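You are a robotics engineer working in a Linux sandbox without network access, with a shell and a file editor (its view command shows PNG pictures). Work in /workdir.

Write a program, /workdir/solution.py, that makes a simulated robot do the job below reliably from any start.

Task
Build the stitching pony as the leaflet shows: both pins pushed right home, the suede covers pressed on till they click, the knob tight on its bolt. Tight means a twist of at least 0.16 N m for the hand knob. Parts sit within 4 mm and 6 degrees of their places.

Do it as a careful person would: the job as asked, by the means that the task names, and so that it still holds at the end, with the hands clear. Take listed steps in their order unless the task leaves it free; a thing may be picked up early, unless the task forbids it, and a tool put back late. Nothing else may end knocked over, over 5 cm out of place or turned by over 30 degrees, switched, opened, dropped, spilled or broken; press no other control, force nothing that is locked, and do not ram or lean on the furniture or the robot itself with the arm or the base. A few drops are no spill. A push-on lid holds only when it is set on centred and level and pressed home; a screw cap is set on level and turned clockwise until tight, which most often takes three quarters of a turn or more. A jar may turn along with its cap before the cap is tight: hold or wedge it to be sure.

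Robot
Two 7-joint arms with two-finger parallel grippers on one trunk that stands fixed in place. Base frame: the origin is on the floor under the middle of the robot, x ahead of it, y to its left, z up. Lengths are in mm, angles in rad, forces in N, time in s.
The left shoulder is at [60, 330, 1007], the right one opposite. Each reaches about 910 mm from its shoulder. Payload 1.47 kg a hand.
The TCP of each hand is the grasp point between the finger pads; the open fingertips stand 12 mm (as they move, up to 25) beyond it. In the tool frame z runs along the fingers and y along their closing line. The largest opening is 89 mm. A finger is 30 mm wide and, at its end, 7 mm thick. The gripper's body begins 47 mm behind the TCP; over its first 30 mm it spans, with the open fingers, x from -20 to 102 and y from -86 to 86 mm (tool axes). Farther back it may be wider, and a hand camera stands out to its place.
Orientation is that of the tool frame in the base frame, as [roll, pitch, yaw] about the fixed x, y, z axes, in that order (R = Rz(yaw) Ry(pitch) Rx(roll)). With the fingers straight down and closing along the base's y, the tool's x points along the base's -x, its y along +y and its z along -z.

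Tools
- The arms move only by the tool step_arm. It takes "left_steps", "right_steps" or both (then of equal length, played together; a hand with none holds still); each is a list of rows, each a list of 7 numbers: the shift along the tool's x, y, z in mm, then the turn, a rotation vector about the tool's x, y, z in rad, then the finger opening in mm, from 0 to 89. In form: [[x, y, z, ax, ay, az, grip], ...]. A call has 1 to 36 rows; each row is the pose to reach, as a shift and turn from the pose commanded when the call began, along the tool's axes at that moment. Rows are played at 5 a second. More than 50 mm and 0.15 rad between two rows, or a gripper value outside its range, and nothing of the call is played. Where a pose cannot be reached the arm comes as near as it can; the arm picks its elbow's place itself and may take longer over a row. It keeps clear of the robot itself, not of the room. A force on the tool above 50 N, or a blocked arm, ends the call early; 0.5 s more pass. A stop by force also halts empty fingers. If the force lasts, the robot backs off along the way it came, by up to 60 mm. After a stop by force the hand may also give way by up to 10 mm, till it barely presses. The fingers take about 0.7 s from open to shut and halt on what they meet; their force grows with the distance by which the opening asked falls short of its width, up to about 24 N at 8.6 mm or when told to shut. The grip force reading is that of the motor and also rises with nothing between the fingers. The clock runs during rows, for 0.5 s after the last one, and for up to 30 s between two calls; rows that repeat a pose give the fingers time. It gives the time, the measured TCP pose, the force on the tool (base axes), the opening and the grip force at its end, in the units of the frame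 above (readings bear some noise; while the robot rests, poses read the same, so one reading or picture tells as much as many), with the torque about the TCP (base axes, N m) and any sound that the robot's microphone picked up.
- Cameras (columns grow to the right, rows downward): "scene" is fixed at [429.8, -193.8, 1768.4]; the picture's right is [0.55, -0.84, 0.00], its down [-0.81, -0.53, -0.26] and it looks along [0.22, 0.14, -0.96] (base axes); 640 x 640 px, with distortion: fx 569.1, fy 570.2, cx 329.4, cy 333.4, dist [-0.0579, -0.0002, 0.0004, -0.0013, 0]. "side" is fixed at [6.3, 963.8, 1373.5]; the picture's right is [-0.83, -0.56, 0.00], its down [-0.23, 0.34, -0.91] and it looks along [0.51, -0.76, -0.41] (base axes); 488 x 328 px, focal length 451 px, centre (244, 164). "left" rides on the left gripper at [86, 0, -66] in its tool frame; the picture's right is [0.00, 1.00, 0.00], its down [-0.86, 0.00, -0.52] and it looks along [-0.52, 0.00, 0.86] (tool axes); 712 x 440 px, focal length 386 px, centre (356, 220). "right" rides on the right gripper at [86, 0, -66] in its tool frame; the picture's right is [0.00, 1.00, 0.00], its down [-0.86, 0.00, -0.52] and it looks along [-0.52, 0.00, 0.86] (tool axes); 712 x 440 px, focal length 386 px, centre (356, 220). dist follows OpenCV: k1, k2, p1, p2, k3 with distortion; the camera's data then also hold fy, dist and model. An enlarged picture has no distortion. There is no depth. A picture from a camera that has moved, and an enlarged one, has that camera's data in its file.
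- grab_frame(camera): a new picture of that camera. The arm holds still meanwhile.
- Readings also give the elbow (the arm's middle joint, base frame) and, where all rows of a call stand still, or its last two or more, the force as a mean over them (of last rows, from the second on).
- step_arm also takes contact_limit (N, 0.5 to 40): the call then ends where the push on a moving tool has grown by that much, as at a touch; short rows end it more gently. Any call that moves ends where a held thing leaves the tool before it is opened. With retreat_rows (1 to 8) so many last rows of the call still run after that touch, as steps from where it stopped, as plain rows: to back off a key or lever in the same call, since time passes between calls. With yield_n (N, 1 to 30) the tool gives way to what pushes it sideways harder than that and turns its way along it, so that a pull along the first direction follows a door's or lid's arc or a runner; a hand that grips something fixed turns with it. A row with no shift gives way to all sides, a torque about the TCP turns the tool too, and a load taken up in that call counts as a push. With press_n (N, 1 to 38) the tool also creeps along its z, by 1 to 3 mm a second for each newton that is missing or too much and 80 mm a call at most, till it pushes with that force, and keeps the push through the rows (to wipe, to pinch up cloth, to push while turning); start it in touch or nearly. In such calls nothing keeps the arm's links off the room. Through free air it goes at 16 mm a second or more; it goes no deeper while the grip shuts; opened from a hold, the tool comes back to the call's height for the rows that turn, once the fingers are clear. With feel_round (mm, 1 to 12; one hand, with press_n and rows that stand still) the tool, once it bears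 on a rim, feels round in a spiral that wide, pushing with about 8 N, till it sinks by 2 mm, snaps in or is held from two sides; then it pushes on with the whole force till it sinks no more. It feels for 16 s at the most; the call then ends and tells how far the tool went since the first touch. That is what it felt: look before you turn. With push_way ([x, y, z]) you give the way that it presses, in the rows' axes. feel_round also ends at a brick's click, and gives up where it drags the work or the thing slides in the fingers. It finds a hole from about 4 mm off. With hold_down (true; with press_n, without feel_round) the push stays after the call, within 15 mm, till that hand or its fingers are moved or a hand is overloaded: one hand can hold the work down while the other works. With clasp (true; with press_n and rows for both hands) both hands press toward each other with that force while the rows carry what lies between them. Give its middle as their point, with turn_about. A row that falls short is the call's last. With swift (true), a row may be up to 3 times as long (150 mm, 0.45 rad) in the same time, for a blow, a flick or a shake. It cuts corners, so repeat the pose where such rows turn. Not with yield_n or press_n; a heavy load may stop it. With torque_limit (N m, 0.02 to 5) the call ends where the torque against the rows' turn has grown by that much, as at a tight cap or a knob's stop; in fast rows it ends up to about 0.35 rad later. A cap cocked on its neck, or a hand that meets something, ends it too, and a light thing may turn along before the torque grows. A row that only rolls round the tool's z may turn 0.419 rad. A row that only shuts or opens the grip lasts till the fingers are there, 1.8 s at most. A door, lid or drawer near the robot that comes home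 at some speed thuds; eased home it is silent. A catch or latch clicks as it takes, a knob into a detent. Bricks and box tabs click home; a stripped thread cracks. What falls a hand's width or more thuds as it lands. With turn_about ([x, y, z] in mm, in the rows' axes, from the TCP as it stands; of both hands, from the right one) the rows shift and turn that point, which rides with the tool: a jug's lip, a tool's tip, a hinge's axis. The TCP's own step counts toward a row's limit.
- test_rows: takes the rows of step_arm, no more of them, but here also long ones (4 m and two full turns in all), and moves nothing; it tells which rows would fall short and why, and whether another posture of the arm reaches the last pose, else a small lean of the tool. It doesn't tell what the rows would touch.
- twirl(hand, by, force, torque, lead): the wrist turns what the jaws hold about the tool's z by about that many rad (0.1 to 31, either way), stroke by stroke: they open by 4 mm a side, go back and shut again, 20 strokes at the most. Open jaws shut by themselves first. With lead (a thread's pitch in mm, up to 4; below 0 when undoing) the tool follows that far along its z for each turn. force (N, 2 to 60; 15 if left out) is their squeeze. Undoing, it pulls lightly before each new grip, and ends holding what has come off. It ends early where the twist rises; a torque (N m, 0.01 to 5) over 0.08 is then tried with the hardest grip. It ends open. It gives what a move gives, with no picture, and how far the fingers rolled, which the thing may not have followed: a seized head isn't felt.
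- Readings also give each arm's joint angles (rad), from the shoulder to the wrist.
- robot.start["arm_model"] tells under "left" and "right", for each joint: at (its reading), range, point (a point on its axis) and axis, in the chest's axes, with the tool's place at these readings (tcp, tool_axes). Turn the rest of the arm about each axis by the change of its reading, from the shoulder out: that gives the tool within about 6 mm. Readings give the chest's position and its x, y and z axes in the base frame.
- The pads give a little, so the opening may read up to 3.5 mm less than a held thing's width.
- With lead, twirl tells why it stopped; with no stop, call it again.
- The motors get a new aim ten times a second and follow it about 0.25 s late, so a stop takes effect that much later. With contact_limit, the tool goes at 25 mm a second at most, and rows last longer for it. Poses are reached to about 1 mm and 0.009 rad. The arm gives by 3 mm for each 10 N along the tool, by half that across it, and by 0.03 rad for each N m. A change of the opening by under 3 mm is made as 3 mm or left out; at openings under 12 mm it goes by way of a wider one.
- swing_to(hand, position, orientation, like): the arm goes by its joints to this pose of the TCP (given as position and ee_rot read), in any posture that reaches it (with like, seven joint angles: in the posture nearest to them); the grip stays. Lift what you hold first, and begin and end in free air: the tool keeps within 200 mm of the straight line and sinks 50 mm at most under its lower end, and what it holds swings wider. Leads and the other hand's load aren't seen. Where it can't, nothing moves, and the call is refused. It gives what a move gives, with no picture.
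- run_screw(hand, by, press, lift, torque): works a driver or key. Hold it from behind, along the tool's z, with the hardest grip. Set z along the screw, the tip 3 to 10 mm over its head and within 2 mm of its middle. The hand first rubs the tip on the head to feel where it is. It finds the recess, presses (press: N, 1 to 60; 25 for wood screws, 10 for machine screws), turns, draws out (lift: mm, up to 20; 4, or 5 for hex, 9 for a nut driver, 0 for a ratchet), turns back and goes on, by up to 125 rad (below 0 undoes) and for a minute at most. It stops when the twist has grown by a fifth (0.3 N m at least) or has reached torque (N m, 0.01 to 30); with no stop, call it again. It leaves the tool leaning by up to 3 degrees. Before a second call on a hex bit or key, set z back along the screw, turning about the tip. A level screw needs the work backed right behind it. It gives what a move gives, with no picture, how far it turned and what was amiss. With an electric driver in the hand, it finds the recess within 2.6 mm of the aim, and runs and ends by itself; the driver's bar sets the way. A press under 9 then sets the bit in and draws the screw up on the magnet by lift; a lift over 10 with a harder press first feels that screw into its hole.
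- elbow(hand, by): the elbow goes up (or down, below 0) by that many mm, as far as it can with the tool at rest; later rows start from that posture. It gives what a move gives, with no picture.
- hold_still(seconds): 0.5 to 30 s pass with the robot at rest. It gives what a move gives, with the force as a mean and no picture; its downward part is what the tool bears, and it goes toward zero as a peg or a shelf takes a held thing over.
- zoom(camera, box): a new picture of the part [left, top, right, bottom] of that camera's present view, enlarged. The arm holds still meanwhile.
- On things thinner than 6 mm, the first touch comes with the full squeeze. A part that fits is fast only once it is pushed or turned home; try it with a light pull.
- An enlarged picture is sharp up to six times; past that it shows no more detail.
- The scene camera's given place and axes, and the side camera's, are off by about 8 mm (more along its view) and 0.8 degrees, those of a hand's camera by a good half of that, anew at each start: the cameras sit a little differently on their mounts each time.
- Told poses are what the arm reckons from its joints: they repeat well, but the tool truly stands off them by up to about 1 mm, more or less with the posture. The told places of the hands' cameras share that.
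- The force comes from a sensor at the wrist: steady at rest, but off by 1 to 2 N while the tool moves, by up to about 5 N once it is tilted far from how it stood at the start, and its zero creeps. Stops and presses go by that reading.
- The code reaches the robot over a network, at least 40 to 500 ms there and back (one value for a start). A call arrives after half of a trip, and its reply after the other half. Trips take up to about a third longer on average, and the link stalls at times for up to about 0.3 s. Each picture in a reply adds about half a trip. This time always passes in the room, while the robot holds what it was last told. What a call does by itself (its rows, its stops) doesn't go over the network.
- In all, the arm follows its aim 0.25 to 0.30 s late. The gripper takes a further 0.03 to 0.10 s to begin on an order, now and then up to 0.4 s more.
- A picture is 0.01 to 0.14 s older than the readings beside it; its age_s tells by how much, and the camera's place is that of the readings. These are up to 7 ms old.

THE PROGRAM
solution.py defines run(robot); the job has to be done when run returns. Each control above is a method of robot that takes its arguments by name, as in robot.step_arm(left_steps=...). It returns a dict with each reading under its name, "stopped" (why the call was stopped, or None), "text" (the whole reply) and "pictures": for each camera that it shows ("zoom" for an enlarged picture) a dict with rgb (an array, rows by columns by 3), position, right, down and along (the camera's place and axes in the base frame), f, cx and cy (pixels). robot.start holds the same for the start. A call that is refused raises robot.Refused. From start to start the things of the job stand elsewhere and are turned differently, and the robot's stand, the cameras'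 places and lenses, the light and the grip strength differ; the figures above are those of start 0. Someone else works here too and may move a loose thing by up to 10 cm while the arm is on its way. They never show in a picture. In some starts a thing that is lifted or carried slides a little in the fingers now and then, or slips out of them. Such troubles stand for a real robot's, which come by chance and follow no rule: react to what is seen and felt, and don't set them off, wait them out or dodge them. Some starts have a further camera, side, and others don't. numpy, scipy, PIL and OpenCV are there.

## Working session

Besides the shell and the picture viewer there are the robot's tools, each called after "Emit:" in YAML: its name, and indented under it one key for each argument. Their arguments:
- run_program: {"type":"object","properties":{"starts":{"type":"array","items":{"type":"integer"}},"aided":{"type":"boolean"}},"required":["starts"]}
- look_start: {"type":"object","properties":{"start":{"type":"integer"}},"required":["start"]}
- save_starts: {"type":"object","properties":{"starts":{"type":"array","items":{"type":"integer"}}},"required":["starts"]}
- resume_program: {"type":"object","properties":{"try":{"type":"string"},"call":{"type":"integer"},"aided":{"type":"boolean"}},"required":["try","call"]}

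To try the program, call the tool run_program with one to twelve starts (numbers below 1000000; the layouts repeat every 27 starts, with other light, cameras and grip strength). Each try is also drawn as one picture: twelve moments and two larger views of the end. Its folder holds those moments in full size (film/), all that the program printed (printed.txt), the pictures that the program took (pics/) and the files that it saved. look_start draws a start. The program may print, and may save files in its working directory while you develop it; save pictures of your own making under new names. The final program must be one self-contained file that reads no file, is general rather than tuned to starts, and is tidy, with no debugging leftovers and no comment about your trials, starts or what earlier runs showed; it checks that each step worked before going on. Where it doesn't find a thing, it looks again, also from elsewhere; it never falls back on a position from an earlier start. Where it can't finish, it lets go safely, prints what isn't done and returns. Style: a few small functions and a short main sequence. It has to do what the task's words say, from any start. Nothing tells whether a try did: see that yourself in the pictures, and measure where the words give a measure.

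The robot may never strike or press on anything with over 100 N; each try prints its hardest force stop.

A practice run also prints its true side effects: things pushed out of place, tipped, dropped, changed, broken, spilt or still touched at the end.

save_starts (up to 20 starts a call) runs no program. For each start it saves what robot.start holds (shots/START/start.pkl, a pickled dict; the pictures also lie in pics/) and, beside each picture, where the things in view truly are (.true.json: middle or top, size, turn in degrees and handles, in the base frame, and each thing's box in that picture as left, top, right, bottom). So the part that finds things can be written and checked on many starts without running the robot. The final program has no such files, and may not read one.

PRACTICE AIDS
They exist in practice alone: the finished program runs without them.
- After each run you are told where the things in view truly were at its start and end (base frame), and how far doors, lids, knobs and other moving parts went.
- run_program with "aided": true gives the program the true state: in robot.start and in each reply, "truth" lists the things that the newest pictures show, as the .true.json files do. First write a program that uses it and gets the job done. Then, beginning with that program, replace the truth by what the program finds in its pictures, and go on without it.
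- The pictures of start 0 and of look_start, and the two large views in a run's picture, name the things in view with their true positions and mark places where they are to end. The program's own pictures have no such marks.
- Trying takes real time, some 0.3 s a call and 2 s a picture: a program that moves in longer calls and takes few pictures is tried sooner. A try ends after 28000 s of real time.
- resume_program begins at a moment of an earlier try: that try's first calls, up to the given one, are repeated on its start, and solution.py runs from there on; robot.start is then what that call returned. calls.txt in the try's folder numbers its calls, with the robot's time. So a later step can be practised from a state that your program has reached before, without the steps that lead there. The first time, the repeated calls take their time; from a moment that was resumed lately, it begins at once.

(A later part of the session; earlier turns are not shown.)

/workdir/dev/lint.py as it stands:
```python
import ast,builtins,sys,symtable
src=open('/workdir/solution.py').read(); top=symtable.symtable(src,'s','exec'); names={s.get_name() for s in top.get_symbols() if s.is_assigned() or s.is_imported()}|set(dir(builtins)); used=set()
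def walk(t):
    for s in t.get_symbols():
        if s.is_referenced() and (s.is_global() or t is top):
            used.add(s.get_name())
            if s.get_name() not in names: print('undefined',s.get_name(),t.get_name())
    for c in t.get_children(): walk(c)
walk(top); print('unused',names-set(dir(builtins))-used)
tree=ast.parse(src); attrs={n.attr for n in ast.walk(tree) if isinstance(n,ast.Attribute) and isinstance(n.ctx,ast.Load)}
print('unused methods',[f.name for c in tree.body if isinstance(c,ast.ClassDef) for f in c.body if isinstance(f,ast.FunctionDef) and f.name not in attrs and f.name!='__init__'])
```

```bash
cd /workdir; cat src/j_hands.py src/k_fitting.py
```

```text
# ---------------------------------------------------------------- taking, measuring and letting go

NUDGED = trust((0.004, 0.004, 0.03), (2, 2, 1))


def recheck(cell, thing, views, weight, poses=()):
    """Correct a thing's pose by the views, and make sure that it is still there, or clearly at one of the other poses."""
    copy, others = cell.looks_of(thing)
    copy = best_fit([copy, *map(copy.at, poses)], views, weight, FINE, others, lead=12).thing
    lenses = {view.lens: DRIFT for view in views if view.lens.kind == "own lens" and thing.kind in ("base", *BOARDS)}
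    fit({copy: weight, **lenses}, views, (6, *FINE) if lenses else FINE[1:], others)
    if (confirmed(copy, views, others) - 0.42).sum() < -5:
        thing.sure = thing.place is not None
        raise Trouble(f"the {thing.kind} isn't where it was")
    cell.move(thing, copy.T)


def slips(arm, pads):
    """How the load may have moved between the pads: a little in any way, or farther where its weight pulls or first pulled."""
    kind, downs = arm.load.kind, {tuple(unit(down * (1, 0, 1)).round(1)) for down in (arm.down, -arm.T[2, :3])}
    moves = [np.eye(4)] + [turn(s * angle * Y, pads) for s in SIDES for angle in (0.15, 0.35)]
    moves += [shift(6 * s * way) for s in SIDES for way in (X, Z)]
    moves += [turn(0.08 * s * way, pads) for s in SIDES for way in (X, Z) if kind in ("pin", "cover", "bolt")]
    return moves + [shift(by * unit(down)) for down in downs for by in range(12, 62 if kind == "jaw" else 30, 6)]


def see_load(arm, views, seat=None):
    """Measure how the load sits between the fingers: about as it did, unless the views clearly show that it has slid."""
    thing, pads, others = arm.load, (fingertip(arm.span) - 8) * Z, arm.cell.known(arm.load)
    skew = 0.003 if thing.kind in ("spacer", "jaw") else 0.03
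    weight = trust((skew, 0.12, skew), (3, 0.5, 3), arm.T, apply(arm.T, pads) - thing.middle)
    kept = best_fit([thing.at(thing.T)], views, 20 * weight, FINE, others)
    slid = best_fit([thing.at(arm.T @ slip @ arm.hold) for slip in slips(arm, pads)], views, weight, FINE, others, thing)
    possible = seat and seat.short(slid.thing) < np.inf or gap(apply(slid.thing.T, thing.shape.skin), others).min() > -3
    own, rest = ((confirmed(slid.thing, some, others) - 0.45).sum() - (confirmed(kept.thing, some, others) - 0.45).sum()
                 for some in (views[:1], views[1:]))
    thing.T = (slid if possible and min(slid.evidence - kept.evidence, own) > (8 if rest > 8 else 28) else kept).thing.T
    arm.carry(thing)


def see_seat(arm, seat):
    """Measure the seat's carrier and host in new pictures, and give these."""
    cell, views, mouth = arm.cell, [arm.picture()], seat.mouth(seat.T)
    if seat.carrier:
        views += [] if arm.other.parked else [arm.other.picture()]
        if in_sight(mouth[None], cell.scene.eye, arm.body()[:2] + arm.other.body()[:2], 5)[0]:
            views.append(cell.picture(mouth, 120))
        for view in views[1:]:
            view.loosen()
        recheck(cell, seat.carrier, views, NUDGED, [shift(by * seat.axis) @ seat.carrier.T for by in (6, 12) if seat.steady])
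    if seat.host is not seat.carrier:
        host, play = seat.host, 2 if seat.host.kind == "bolt" else 1
        host.T = seat.carrier.T @ host.place
        slides = [host.T @ shift(-by * Z) for by in (2, 5, 8, 12) if host.kind == "bolt" and arm.other.span is None]
        recheck(cell, host, views, trust(0.015 * play, 0.5 * play, lever=host.T[:3, 3] - host.middle), slides)
    return views


def see_rest(cell, thing, seat, views):
    """Measure how far a part stands out of its seat. It can only be in line with it, and no deeper than home unless it is a screw."""
    home, deepest = seat.T @ frame(Z, (inv(seat.T) @ thing.T)[:3, 0]), -10 * (thing.kind == "knob")
    home = min(home @ SYMMETRIES[thing.kind], key=lambda T: norm(rotvec(inv(T) @ thing.T)))
    short = max((apply(home, thing.shape.middle) - thing.middle) @ seat.axis, deepest)
    thing.T, *poses = [shift(-by * seat.axis) @ home for by in (short, *np.arange(deepest, seat.depth, 4))]
    recheck(cell, thing, views, trust(0.02, 1), poses)


def see_sunk(cell, thing, seats):
    """If a part reaches into its hole or over its peg, measure it from the side. Gives whether it is seen there."""
    overlap = -gap(apply(thing.T, thing.shape.skin), cell.built("base", *RESTS), table=False).min()
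    for seat in seats:
        if overlap > 1 and norm(np.cross(apply(seat.T, thing.shape.middle) - thing.middle, seat.axis)) < 9:
            thing.sure = True
            with contextlib.suppress(Trouble):
                see_rest(cell, thing, seat, looks(nearer_arm(cell, thing), thing.middle, 180, ((-1, -0.2, 0.4), (-1, 0.3, 0.9))))
            return thing.sure


def watch(arm, seat):
    """Bring the idle hand's camera to where it sees the seat's mouth from the side that the working hand's camera can't tell."""
    mouth, side = seat.mouth(seat.T), arm.T[:3, 1] if seat.axis[2] < -0.5 else np.cross(Z, seat.axis)
    side = unit(side * (1, 1, 0)) * np.sign(side @ (arm.other.chain.shoulder - mouth))
    with contextlib.suppress(NoWay):
        arm.other.look(mouth - 12 * seat.axis, 190, side + 0.45 * Z + 0.5 * unit(arm.T[:3, 2] * (1, 1, 0)) * (not seat.steady))


def grip(plan, thing):
    """Shut the hand on a thing as planned, after a last look at it."""
    arm, grasp = plan.arm, inv(thing.T) @ plan.start
    arm.open(opening(plan.width))
    arm.go(*plan.source.path(plan.start), but=[thing])
    view = arm.picture()
    recheck(arm.cell, thing, [view], trust(0.02, 1), [shift(view.T[:3, :3] @ way) @ thing.T for way in ring(4.5, 0, 6)])
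    tool = thing.T @ grasp
    arm.line(tool @ shift(0, 0, -30), 20) or arm.line(tool, 4, contact_limit=7)
    if norm((arm.T - tool)[:3, 3]) < 3:
        arm.open(0)
        if abs(arm.width - plan.width) < 3.5:
            arm.span = arm.width
            return grasp
    arm.misses.append(tool)
    arm.open(opening(plan.width))
    arm.line(tool @ shift(0, 0, -HOVER), 15)
    raise Trouble(f"the {arm.name} hand got no good hold on the {thing.kind}")


def pick(plan, thing):
    """Take a thing and lift it; where it is seen to have slid far down, lift it by that much more."""
    arm = plan.arm
    arm.other.park()
    grasp = grip(plan, thing)
    thing.T, arm.down = arm.T @ inv(grasp), -arm.T[2, :3]
    arm.carry(thing)
    if stopped := arm.line(shift(plan.source.way) @ arm.aim, 8):
        raise Trouble(f"the {thing.kind} doesn't come free: {stopped}")
    views, lifted = [arm.picture()], thing.at(thing.T)
    see_load(arm, views)
    if (drop := (lifted.middle - thing.middle)[2]) > 15:
        arm.line(shift(0, 0, drop) @ arm.aim, 8)
    else:
        thing.T = lifted.T
        arm.carry(thing)


def steady(arm, thing):
    """Hold a part of the pony, with the fingers side by side so that they don't lift it. The bolt is held right home."""
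    station = Station(arm, thing, thing.T, 0 * Z)
    station.prices += 3 * np.abs(station.tools[..., 2, 1])
    if not (plan := cheapest([(station, station)])):
        raise Trouble(f"the {arm.name} hand can't get at the {thing.kind}")
    before = thing.T
    grip(plan, thing)
    arm.reserve(arm.T)
    if thing.kind == "bolt":
        home = arm.cell.base.T @ thing.place
        arm.line(shift((0.5 - (inv(home) @ thing.T)[2, 3]) * home[:3, 2]) @ arm.aim, 2)
    else:
        arm.cell.move(thing, before)


def let_go(arm):
    width, arm.span = arm.span, None
    arm.carry(None)
    arm.open(opening(width))
    arm.line(arm.aim @ shift(0, 0, -HOVER), 12)
    arm.reserve()


# ---------------------------------------------------------------- fitting parts

PROBES = np.vstack([0 * Z, ring(1.3, 0, 5)[[0, 2, 4, 1, 3]], ring(2.5, 0, 7)[[3, 0, 4, 1, 5, 2, 6]]])
TWISTS = rad([0, 4, -4, 0, 8, -8, 12, -12, 17, -17, 22, -22, 0])
ENOUGH = {"pin": 20, "cover": 10, "bolt": 6}  # how far a part that has gone in may still stand out, if not 5 mm
FIRM = 35
PITCH, TIGHT = 1.5, 0.28


def push(arm, tool, axis, force, pace=1.6):
    """Go along the axis through the tool pose until the push has grown by the force. A hand that gives way to it is sent back."""
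    anchor = arm.other.aim
    if arm.line(shift((4 + 0.3 * force) * axis) @ tool, pace, contact_limit=force) and arm.other.span is not None:
        arm.other.line(anchor, 2)


def wiggle(arm, tool, axis):
    """Circle outward and back round the tool pose, so that a close fit that bears on its rim finds the hole."""
    shares = np.linspace(-1, 1, 72)
    spiral = 2.5 * (1 - np.abs(shares))[:, None] * np.c_[np.cos(28 * shares), np.sin(28 * shares), 0 * shares]
    arm.line(tool, 2)
    arm.play([shift(point) @ tool for point in apply(frame(axis, X), spiral)])


def click(arm, thing, tool, axis, reach):
    """Push on past the tool pose, bit by bit, until the part clicks or the push is firm. Gives whether it came to that."""
    for depth in range(6, reach, 3):
        if arm.line(shift(depth * axis) @ tool, 1.5) or thing.fast or -arm.read("force") @ axis > FIRM:
            return True


def screw(arm, angle, pace, lead=PITCH, **options):
    """Roll the tool by the angle, following the thread. Gives how far it turned, and whether that was stopped."""
    start, angles = arm.aim, np.linspace(0, angle, int(abs(angle) / pace) + 2)[1:]
    stopped = arm.play([start @ turn(a * Z) @ shift(0, 0, lead * a / 2 / np.pi) for a in angles], **options)
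    return rotvec(inv(start) @ arm.aim)[2], bool(stopped)


def start_thread(arm, idle):
    """Turn the knob under a light push. Gives whether a light pull then shows that the thread has taken it."""
    turned, _ = screw(arm, STROKE, 0.2, press_n=5)
    arm.line(arm.aim @ shift(0, 0, -13), 1.5)
    arm.load.fast = (arm.read("force") - idle) @ arm.T[:3, 2] > 3
    if arm.load.fast:
        arm.line(arm.aim @ shift(0, 0, 8), 2)
    else:
        screw(arm, -turned, 0.3)
    return arm.load.fast


def insert(arm, seat, aim):
    """Push the load into its seat; where it bears on a rim, measure again and try a little to the side."""
    thing, short, twists = arm.load, seat.depth, iter(TWISTS)
    enough, force = (ENOUGH.get(thing.kind, 5), 10 if thing.kind == "cover" else 6) if seat.host else (5, 6)
    for probe in PROBES[:2 if not seat.host else 6 if thing.kind == "cover" else None]:
        see_load(arm, see_seat(arm, seat), seat)
        deep = short < seat.depth - 20
        twist = turn(next(twists) * seat.axis, seat.T[:3, 3]) if thing.kind == "bolt" and deep else np.eye(4)
        tool = shift(apply(frame(seat.axis, X), probe) / (1 + deep)) @ twist @ aim()
        leeway = enough - 3 if seat.host and thing.kind in ("pin", "bolt") else seat.spare
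        if gap(apply(shift(-leeway * seat.axis) @ tool, hand_points(arm.width, 4)), arm.obstacles()).min() < -2:
            raise Trouble(f"the {thing.kind} sits askew in the hand")
        arm.line(shift(-(short + 4) * seat.axis) @ tool, 6)
        idle = arm.read("force")
        if deep and seat.steady:
            wiggle(arm, shift((2 - short) * seat.axis) @ tool, seat.axis)
        push(arm, tool, seat.axis, force)
        if seat.short(thing) < enough:
            see_load(arm, see_seat(arm, seat), seat)
        if seat.short(thing) < enough and not (seat.steady and thing.kind == "knob" and not start_thread(arm, idle)):
            return
        short = min((apply(seat.T, thing.shape.middle) - thing.middle) @ seat.axis, seat.depth + 1)
        arm.line(shift(-4 * seat.axis) @ arm.aim, 3)
    raise Trouble(f"the {thing.kind} doesn't go in")


def put(plan, seat):
    """Carry the load to its seat and fit it there, while the other hand holds against a sideways push."""
    arm, thing = plan.arm, plan.arm.load
    spin = min(SYMMETRIES[thing.kind], key=lambda S: norm(rotvec(inv(seat.T @ S) @ plan.end @ arm.hold)))

    def aim():
        return seat.T @ spin @ inv(arm.hold)

    arm.go(*plan.target.path(aim())[::-1])
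    arm.reserve(*plan.target.path(aim()))
    if seat.host:
        watch(arm, seat)
    see_load(arm, see_seat(arm, seat), seat)
    if seat.steady:
        steady(arm.other, seat.steady)
    else:
        arm.line(shift(-(seat.depth + STANDOFF) * seat.axis) @ aim(), 10)
    try:
        insert(arm, seat, aim)
        if seat.host and thing.kind == "cover":
            click(arm, thing, aim(), seat.axis, 22)
    except Trouble:
        if arm.load:
            arm.line(plan.target.path(aim())[-1], 5)
        raise
    withdraw(arm, thing, seat)


def withdraw(arm, thing, seat):
    """Take both hands off, and look where the part has come to rest."""
    for hand in (arm, arm.other):
        if hand.span is not None:
            let_go(hand)
    if seat.carrier:
        see_rest(arm.cell, thing, seat, see_seat(arm, seat))


def pokes(thing, seat):
    """The poses of the shut hand, in the part's frame, at which the fingertips bear on the middle of the part's back."""
    axis, tools = seat.T[:3, :3].T @ seat.axis, []
    back = thing.shape.middle + axis * ((thing.shape.corners - thing.shape.middle) @ axis).min()
    for way, spin in itertools.product(np.vstack([Z, ring(0.35, 1, 8), ring(0.7, 1, 8)]), spins(12)):
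        T = frame(axis, X + Y) @ frame(way, X) @ spin
        tips = apply(T, fingers(0).corners)
        tools.append(shift(back - tips[tips @ axis > (tips @ axis).max() - 0.4].mean(0)) @ T)
    return np.array(tools), np.zeros(len(tools)), 6 * (1 - np.array(tools)[:, :3, 2] @ axis)


def press(cell, thing, seat):
    """Push a part right home with the fingertips."""
    stations = [seat.station(arm, thing, pokes(thing, seat)) for arm in seat.arms]
    if not (plan := cheapest([(station, station) for station in stations])):
        raise Trouble(f"no hand can press on the {thing.kind}")
    arm, hover, poke, short = plan.arm, plan.start @ shift(0, 0, -HOVER), inv(seat.T) @ plan.start, seat.short(thing)
    arm.other.park()
    arm.open(0)
    arm.go(hover, plan.start)
    arm.reserve(hover, plan.start)
    if seat.steady:
        steady(arm.other, seat.steady)
    see_seat(arm, seat)
    tool = seat.T @ poke
    before = shift(-(STANDOFF + max(short, 0)) * seat.axis) @ tool
    arm.line(before, 15)
    push(arm, tool, seat.axis, 10, 1)
    firm = thing.kind == "cover" and click(arm, thing, tool, seat.axis, 34)
    thing.T = shift((arm.T - tool)[:3, 3]) @ seat.T
    arm.line(before, 5)
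    arm.line(hover, 15)
    arm.reserve()
    withdraw(arm, thing, seat)
    thing.fast = thing.fast or bool(firm) and seat.short(thing) < 3.5


def twist_tight(arm):
    """Turn the held knob stroke by stroke, slowly once it is snug, until the wrist feels the twist."""
    snug, idle = False, arm.read("moment")
    for _ in range(30):
        turned = 0
        while turned < STROKE - 0.03:
            angle, stopped = screw(arm, 0.08, 0.045) if snug else screw(arm, STROKE - turned, 0.3, torque_limit=0.15)
            turned, snug, twist = turned + angle, snug or stopped, (idle - arm.read("moment")) @ arm.T[:3, 2]
            if twist > TIGHT:
                return
        arm.open(opening(arm.span))
        screw(arm, -turned, 0.4, 0)
        snug, idle = twist > 0.1, arm.read("moment")
        arm.open(0)
        if abs(arm.width - arm.span) > 5:
            raise Trouble("the hand lost its hold on the knob")
    raise Trouble("the knob doesn't get tight")


def tighten(cell, knob, seat):
    """Screw the knob tight while the other hand holds the bolt's head."""
    (arm,), spin = seat.arms, inv(seat.T) @ knob.T
    knob.T = seat.T @ frame(Z, spin[:3, 0], spin[2, 3] * Z)
    steady(arm.other, seat.steady)
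    station = seat.station(arm, knob, T=knob.T)
    if not (plan := cheapest([(station, station)])):
        raise Trouble("no hand can get at the knob")
    grasp = grip(plan, knob)
    try:
        twist_tight(arm)
    finally:
        knob.T = arm.T @ inv(grasp)
    withdraw(arm, knob, seat)
```

```bash
cd /workdir; cat src/h_look.py; sed -n 556,640p runs/054_start177/calls.txt; cat dev/film.py
```

```text
# ---------------------------------------------------------------- looking at the table

WORKTOP = np.array([(330, 1000), (-750, 750)])
BOARDS = ("board", "jaw board", "parts board")
PARTS = ("jaw", "jaw", "spacer", "cover", "cover", "knob", "wax", "reel", "post", "washer", "pin", "pin", "bolt")


def around(point, radius):
    return point[:2, None] + (-radius, radius)


def boards(cell):
    """The two boards, the left one first."""
    return sorted(cell.loose(*BOARDS), key=lambda board: -board.middle[1])


def table_front(cell):
    """How near to the robot the table surely reaches, and its middle between the boards."""
    return min(apply(b.T, b.shape.corners)[:, 0].min() for b in boards(cell)), np.mean([b.middle[1] for b in boards(cell)])


def looks(arm, target, distance, directions):
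    """The views from as many of the directions as the arm can reach."""
    views = []
    if arm.other.span is None:
        arm.other.park()
    for direction in directions:
        with contextlib.suppress(NoWay):
            views.append(arm.look(target, distance, np.array(direction)))
    return views


def table_views(cell):
    cell.park()
    views = [cell.picture(thing.middle + 40 * X, 260) for thing in (*boards(cell), cell.base)]
    for arm, board, s in zip(cell.arms, boards(cell), SIDES):
        views += looks(arm, board.middle + (30, -30 * s, 20), 380, ((-0.9, 0.3 * s, 1), (0, 0.7 * s, 1), Z, (-0.3, -0.8 * s, 1)))
        views += looks(arm, cell.base.middle, 300, ((0, 0.2 * s, 1), (-0.9, 0, 1)))
    return views


def tile_views(cell):
    """All that the fixed camera sees of the table, piece by piece."""
    front, middle = table_front(cell)
    spots = box(front + np.array([130, 430]), middle + np.array([-480, -160, 160, 480]), (TABLE,))
    cell.park()
    return [cell.picture(spot, 230) for spot in spots if cell.scene.covers(cell.scene.project(spot)[0], -20)]


def nearer_arm(cell, thing):
    return cell.left if thing.middle[1] > table_front(cell)[1] / 2 else cell.right


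def high_views(cell, thing):
    arm, spot = nearer_arm(cell, thing), np.r_[thing.middle[:2], TABLE]
    cell.park()
    return [cell.picture(spot, 260), *looks(arm, spot, 360, ((-0.7, 0, 1), (0, 0.6, 1), (0, -0.6, 1)))]


def close_views(cell, thing):
    """Two views from different sides, one of them onto a face with holes."""
    arm = nearer_arm(cell, thing)
    home = unit((arm.chain.shoulder - thing.middle) * (1, 1, 0))
    faces = [s * thing.T[:3, :3] @ normal for _, normal in thing.shape.marks for s in SIDES]
    face = max([face for face in faces if abs(face[2]) < 0.7] or [home], key=lambda face: face @ home)
    side = np.cross(Z, face)
    distance = np.clip(2.7 * thing.shape.radius, 150, 280)
    directions = np.array([face + Z, 0.6 * np.sign(side @ home + 1e-6) * side - 0.2 * face + Z])
    return looks(arm, thing.middle, distance, directions + cell.random.normal(0, 0.12, (2, 3)))


def rough_layout(cell):
    """Find the big things in the fixed camera's picture. Till the parts are known, the arms keep above them all."""
    cell.things = [Thing("clutter", np.eye(4), Shape([box(*WORKTOP, (TABLE, TABLE + 200))], step=500))]
    cell.park()
    views, found = [cell.picture(np.array([600, 0, TABLE]), 5000)], []
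    set_grey(views)
    for kind in ("board", "board", "base", "leaflet"):
        found.append(find(kind, views, WORKTOP + [[200 * (kind == "leaflet")], [0]], found, cell.random, searches=1)[0])
    cell.things, cell.base = cell.things + found, found[2]
    cell.front, middle = table_front(cell)
    cell.things += [Thing("wall", shift(0, middle - 660, 0)), Thing("trunk", np.eye(4))]
    return views


def calibrate(things, views, reaches):
    """Correct the cameras' places by things that lie level on the table."""
    fit({**dict.fromkeys(things, LEVEL), **{view.lens: MOUNT for view in views}}, views, reaches)


def by_camera(views):
    return [[view for view in views if view.lens is each] for each in dict.fromkeys(view.lens for view in views)]


def fit_afresh(free, views, movers, radius):
    """Fit with the movers set farther and farther aside till the views agree, as a fit can get caught on the wrong edges."""
    things, start, options = [thing for thing in free if thing.kind != "lens"], {thing: thing.T for thing in free}, []
    for step in (0 * Z, *ring(radius, 0, 6), *ring(2 * radius, 0, 10)):
        for thing, T in start.items():
            thing.T = shift(step * (thing in movers)) @ T
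        fit(free, views, (18, 12, 8, 5, 3, 2))
        share = np.concatenate([confirmed(thing, views, things) for thing in things]).mean()
        options.append((share, {thing: thing.T for thing in free}))
        if share > 0.7:
            break
    for thing, T in max(options, key=lambda option: option[0])[1].items():
        thing.T = T


def first_calibration(things, views):
    """Place the things by the hands' cameras, whose mounts are known best, and then each camera by the things."""
    (scene, *_), *hands = cameras = by_camera(views)
    before = np.array([thing.middle for thing in things])
    fit_afresh({**dict.fromkeys(things, LEVEL), **{own[0].lens: MOUNT for own in hands}}, sum(hands, []), things, 25)
    error = np.median([thing.middle for thing in things] - before, axis=0)
    scene.lens.T = shift(error @ scene.told[:3, :3]) @ scene.lens.T
    for own in cameras:
        fit_afresh({**dict.fromkeys(things, FIXED), own[0].lens: MOUNT}, own, [own[0].lens], 9)


def exact_layout(cell, views):
    """Measure the big things, and tell the boards apart."""
    for own in by_camera(views):
        set_grey(own)
    plain, (leaflet,) = boards(cell), cell.loose("leaflet")
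    first_calibration((*plain, cell.base), views)
    cell.base, found = find("base", views, WORKTOP, [], cell.random, [cell.base])[0], []
    for kind in ("parts board", "jaw board"):
        hints = [Thing(kind, b.T @ S) for b in plain for S in spins(4) if all(norm(b.middle - t.middle) > 100 for t in found)]
        found.append(find(kind, views[::2], WORKTOP, found, cell.random, hints)[0])
    calibrate((*found, cell.base), views, (4, 3, 2, 1.2, 1.2))
    leaflet = find("leaflet", views, WORKTOP + [[200], [0]], found, cell.random, [leaflet], 1)[0]
    cell.things = [cell.base, *found, leaflet, *cell.loose("wall", "trunk")]


def survey(cell, repeats=2):
    """Find all things and calibrate the cameras; once more if a hand's camera then doesn't confirm the base's place."""
    exact_layout(cell, views := rough_layout(cell) + table_views(cell))
    corners = np.vstack([apply(thing.T, thing.shape.corners) for thing in (cell.base, *boards(cell))])
    area, close = np.c_[corners.min(0) - 40, corners.max(0) + (140, 40, 0)][:2], []
    for kind in PARTS:
        thing, share = find(kind, views[1:], area, cell.known(), cell.random)
        thing.sure = share > SURE
        cell.things.append(thing)
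    for arm, s in zip(cell.arms[::-1], SIDES):
        close += looks(arm, cell.base.middle + 20 * Z, 150, ((-0.8, 0, 1), (0, -0.7 * s, 1), (0, 0.4 * s, 1)))
    calibrate((cell.base, *boards(cell)), views + close, (3, 2, 1.2, 1.2))
    if repeats and any(confirmed(cell.base, own, cell.known()).mean() < 0.6 for own in by_camera(close)):
        cell.park()
        survey(cell, repeats - 1)
    return True


def held_near(cell, thing):
    """The thing as the boards' holders close to it would hold it."""
    held = [thing.at(board.T @ place) for kind, place, _ in HOLDERS.get(thing.kind, ()) for board in cell.loose(kind)]
    return [each for each in held if norm(each.middle - thing.middle) < 25]


def agreement(thing, views, others):
    """The share of the thing's edges that is confirmed if each view may have been taken from a little aside."""
    for view in views:
        view.loosen()
    fit({(copy := thing.at(thing.T)): LOOSE, **{view.lens: DRIFT for view in views}}, views, FINE, others)
    return confirmed(copy, views, others).mean()


def usual_pose(cell, thing, share):
    """The thing's pose, settled where pictures hardly tell: the wax stands upright, and a cradled bolt's neck lies square."""
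    if thing.kind == "wax" and thing.T[2, 2] < -0.9 and share < 0.8:
        return thing.T @ turn(np.pi * X, thing.shape.middle)
    square = thing.kind == "bolt" and np.abs(thing.T[2, :2]).max() > 0.9
    cradled = square and any(norm(held.middle - thing.middle) < 5 for held in held_near(cell, thing))
    return frame(thing.T[:3, 2], Z, thing.T[:3, 3]) if cradled else thing.T


def locate(cell, thing):
    """Make sure where a thing is: from close by, else from higher up round its last place, else over the whole table."""
    def search(views, area, searches):
        copy, others = cell.looks_of(thing)
        found, share = find(thing.kind, views, area, others, cell.random, [copy, *held_near(cell, copy)], searches)
        return found, agreement(found, views, others) - 0.03 if 0.45 < share < SURE and len(views) == 2 else share

    for wider in (None, high_views, tile_views, table_views)[not thing.sure:]:
        if wider:
            thing.sure = False
            found, share = search(wider(cell, thing), around(thing.middle, 220), 3) if wider is high_views else search(wider(cell), WORKTOP, 3)
            if share < 0.5:
                continue
            cell.move(thing, found.T)
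            thing.sure = True
        found, share = search(close_views(cell, thing), around(thing.middle, 60), 1)
        if share > SURE:
            return cell.move(thing, usual_pose(cell, found, share))
    thing.sure = False
    raise Trouble(f"the {thing.kind} is nowhere to be seen")
556 1063.4 s step_arm
557 1065.1 s step_arm
558 1073.2 s step_arm
559 1081.3 s step_arm
560 1083.5 s step_arm
561 1085.4 s step_arm
562 1086.8 s step_arm
563 1087.2 s grab_frame
564 1087.7 s grab_frame
565 1088.2 s zoom
566 1091.1 s step_arm
567 1092.8 s step_arm
568 1100.9 s step_arm
569 1109.0 s step_arm
570 1113.9 s step_arm
571 1114.3 s grab_frame
572 1114.8 s grab_frame
573 1115.3 s zoom
574 1118.4 s step_arm
575 1118.7 s grab_frame
576 1119.2 s grab_frame
577 1119.7 s zoom
578 1122.8 s step_arm
579 1124.3 s step_arm
580 1132.4 s step_arm
581 1140.5 s step_arm
582 1143.4 s step_arm
583 1145.7 s step_arm
584 1146.0 s grab_frame
585 1146.6 s grab_frame
586 1147.1 s zoom
587 1150.2 s step_arm
588 1152.2 s step_arm
589 1154.0 s step_arm
590 1156.0 s step_arm
591 1156.3 s grab_frame
592 1156.8 s grab_frame
593 1157.3 s zoom
594 1161.5 s step_arm
595 1164.5 s swing_to
596 1167.4 s step_arm
597 1170.1 s swing_to
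598 1172.6 s swing_to
599 1174.6 s swing_to
600 1174.9 s grab_frame
601 1176.8 s swing_to
602 1177.1 s grab_frame
603 1181.3 s swing_to
604 1181.7 s grab_frame
605 1183.9 s swing_to
606 1185.7 s swing_to
607 1186.1 s grab_frame
608 1191.7 s swing_to
609 1193.9 s swing_to
610 1196.4 s swing_to
611 1196.8 s grab_frame
612 1200.2 s step_arm
613 1202.6 s swing_to
614 1205.4 s swing_to
615 1205.7 s grab_frame
616 1208.6 s swing_to
617 1211.0 s swing_to
618 1211.4 s grab_frame
619 1214.3 s swing_to
620 1216.6 s swing_to
621 1217.0 s zoom
622 1220.0 s swing_to
623 1220.4 s grab_frame
624 1222.4 s swing_to
625 1224.0 s swing_to
626 1224.3 s grab_frame
627 1226.5 s swing_to
628 1228.1 s swing_to
629 1228.5 s grab_frame
630 1233.8 s swing_to
631 1235.5 s swing_to
632 1235.8 s zoom
633 1236.4 s zoom
634 1236.9 s zoom
635 1237.4 s zoom
636 1237.9 s zoom
637 1238.4 s zoom
638 1238.9 s zoom
639 1239.4 s zoom
640 1245.5 s swing_to
"""python3 dev/film.py RUN a b [width cols] : montage of the program's pictures between calls a and b -> /tmp/m.jpg"""
import sys,glob,cv2,numpy as np,re
run,a,b=sys.argv[1],int(sys.argv[2]),int(sys.argv[3]); W=int(sys.argv[4]) if len(sys.argv)>4 else 480; cols=int(sys.argv[5]) if len(sys.argv)>5 else 4
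calls=[l.split() for l in open(f'/workdir/runs/{run}/calls.txt')]; calls=[c for c in calls if c[3] in('zoom','grab_frame')]
fs=sorted([f for f in glob.glob(f'/workdir/runs/{run}/pics/*.png') if not f.split('/')[-1].startswith('000')],key=lambda f:int(f.split('/')[-1].split('_')[0]))
print(len(calls),len(fs)); ims=[]
for c,f in zip(calls,fs):
    if a<=int(c[0])<=b:
        im=cv2.imread(f); im=(255*(im/255.)**0.75).astype(np.uint8); H=W*440//712; s=min(W/im.shape[1],H/im.shape[0]); im=cv2.resize(im,None,fx=s,fy=s,interpolation=cv2.INTER_AREA)
        im=np.pad(im,((0,H+1-im.shape[0]),(0,W+1-im.shape[1]),(0,0))); cv2.putText(im,f'{c[0]} {c[1]}s {f.split("/")[-1][:-4]}',(4,16),0,.5,(0,255,255),1); ims.append(im)
ims+=[0*ims[0]]*(-len(ims)%cols); cv2.imwrite('/tmp/m.jpg',np.vstack([np.hstack(ims[k:k+cols]) for k in range(0,len(ims),cols)]))
```

```bash
cd /workdir; python3 dev/film.py 054_start177 550 629 480 4
```

```text
822 822
```

View /tmp/m.jpg

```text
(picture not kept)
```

```bash
cd /workdir; python3 - <<'E'
import cv2,numpy as np
ims=[]
for s in (108,149,205,233,261,289,300,355,383):
    im=cv2.imread(f'runs/054_start{s}/film.png')[600:1000,120:520]
    im=cv2.resize(im,None,fx=1.4,fy=1.4,interpolation=cv2.INTER_CUBIC)
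    cv2.putText(im,str(s),(6,26),0,.9,(0,255,255),2); ims.append(im)
cv2.imwrite('/tmp/ends.jpg',np.vstack([np.hstack(ims[k:k+3]) for k in (0,3,6)]))
E
for s in 108 149 205 233 261 289 300 355 383; do echo "== $s $(md5sum < runs/054_start$s/solution.py)"; cat runs/054_start$s/printed.txt; done; python3 dev/lint.py; grep -nE "open\(['\"]|pickle|truth|imwrite|\.save|start [0-9]+|debug" solution.py; head -30 solution.py
```

```text
== 108 81a766dcd7cc046ebab2c34d0045609e  -
Starting this step afresh: the jaw slipped out of the left hand
Starting this step afresh: the pin doesn't go in
The pony is built.
== 149 81a766dcd7cc046ebab2c34d0045609e  -
The pony is built.
== 205 81a766dcd7cc046ebab2c34d0045609e  -
Starting this step afresh: the right hand got no good hold on the jaw
Starting this step afresh: the washer slipped out of the right hand
Starting this step afresh: the post doesn't go in
The pony is built.
== 233 81a766dcd7cc046ebab2c34d0045609e  -
The pony is built.
== 261 81a766dcd7cc046ebab2c34d0045609e  -
The pony is built.
== 289 81a766dcd7cc046ebab2c34d0045609e  -
Starting this step afresh: the bolt doesn't go in
Starting this step afresh: the bolt doesn't go in
The pony is built.
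== 300 81a766dcd7cc046ebab2c34d0045609e  -
Starting this step afresh: the base isn't where it was
The pony is built.
== 355 81a766dcd7cc046ebab2c34d0045609e  -
The pony is built.
== 383 81a766dcd7cc046ebab2c34d0045609e  -
The pony is built.
unused {'run', 'across'}
unused methods []
import collections
import contextlib
import functools
import itertools

import cv2
import numpy as np
from scipy.linalg import block_diag
from scipy.sparse.csgraph import dijkstra
from scipy.spatial import ConvexHull
from scipy.spatial.distance import cdist
from scipy.spatial.transform import Rotation

# ---------------------------------------------------------------- geometry

X, Y, Z = np.eye(3)
rad = np.radians
norm = np.linalg.norm


def unit(v):
    v = np.asarray(v, float)
    return v / np.maximum(norm(v, axis=-1, keepdims=True), 1e-12)


def pose(R=np.eye(3), p=(0, 0, 0)):
    T = np.eye(4)
    T[:3, :3], T[:3, 3] = R, p
    return T
```

View /tmp/ends.jpg

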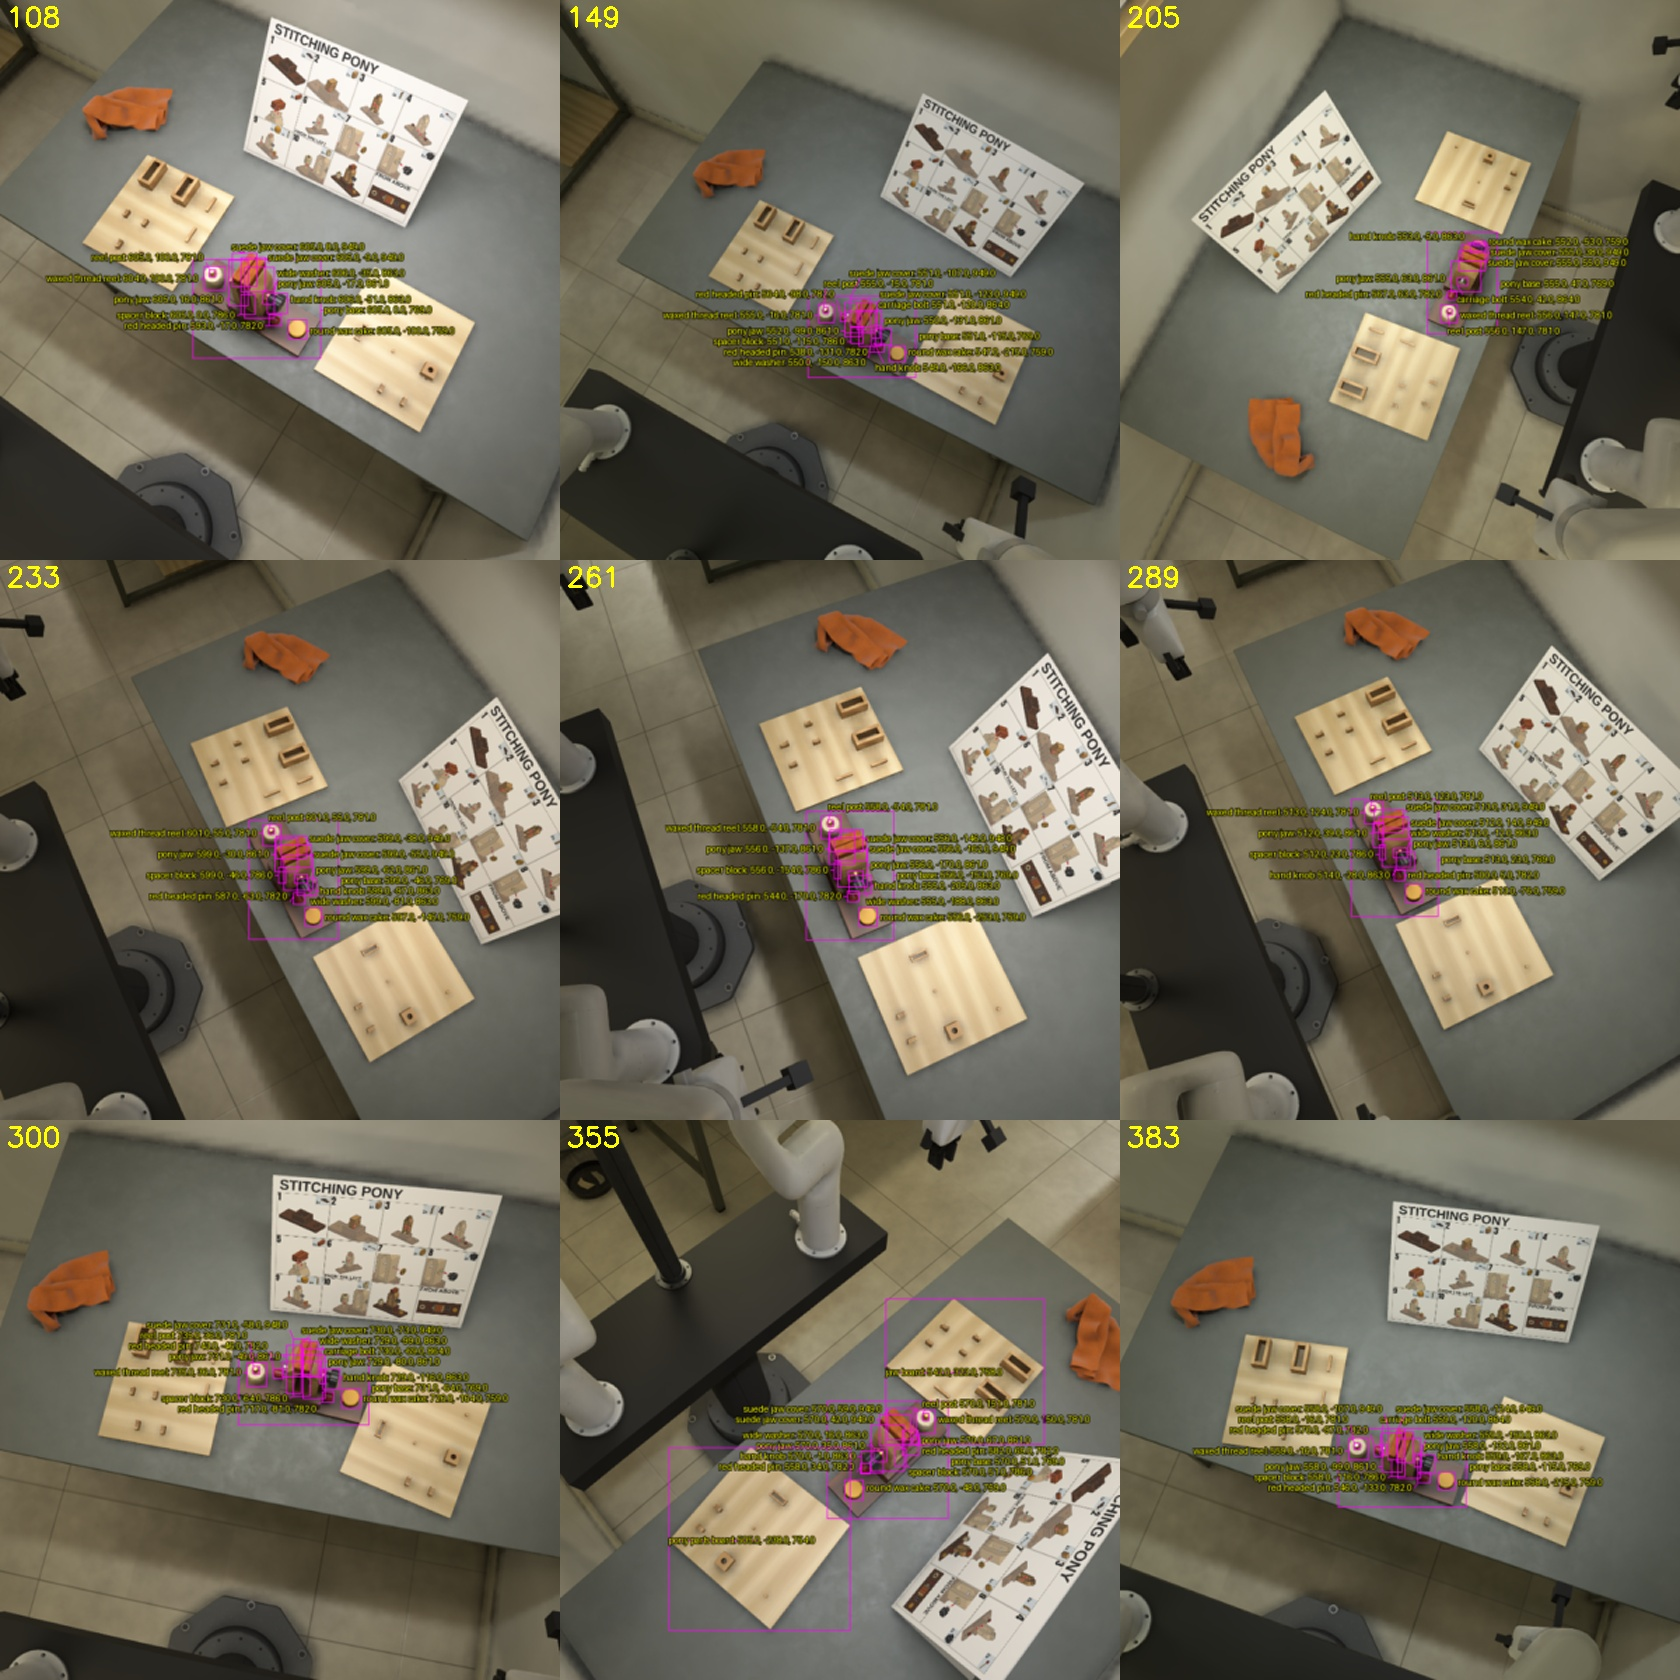

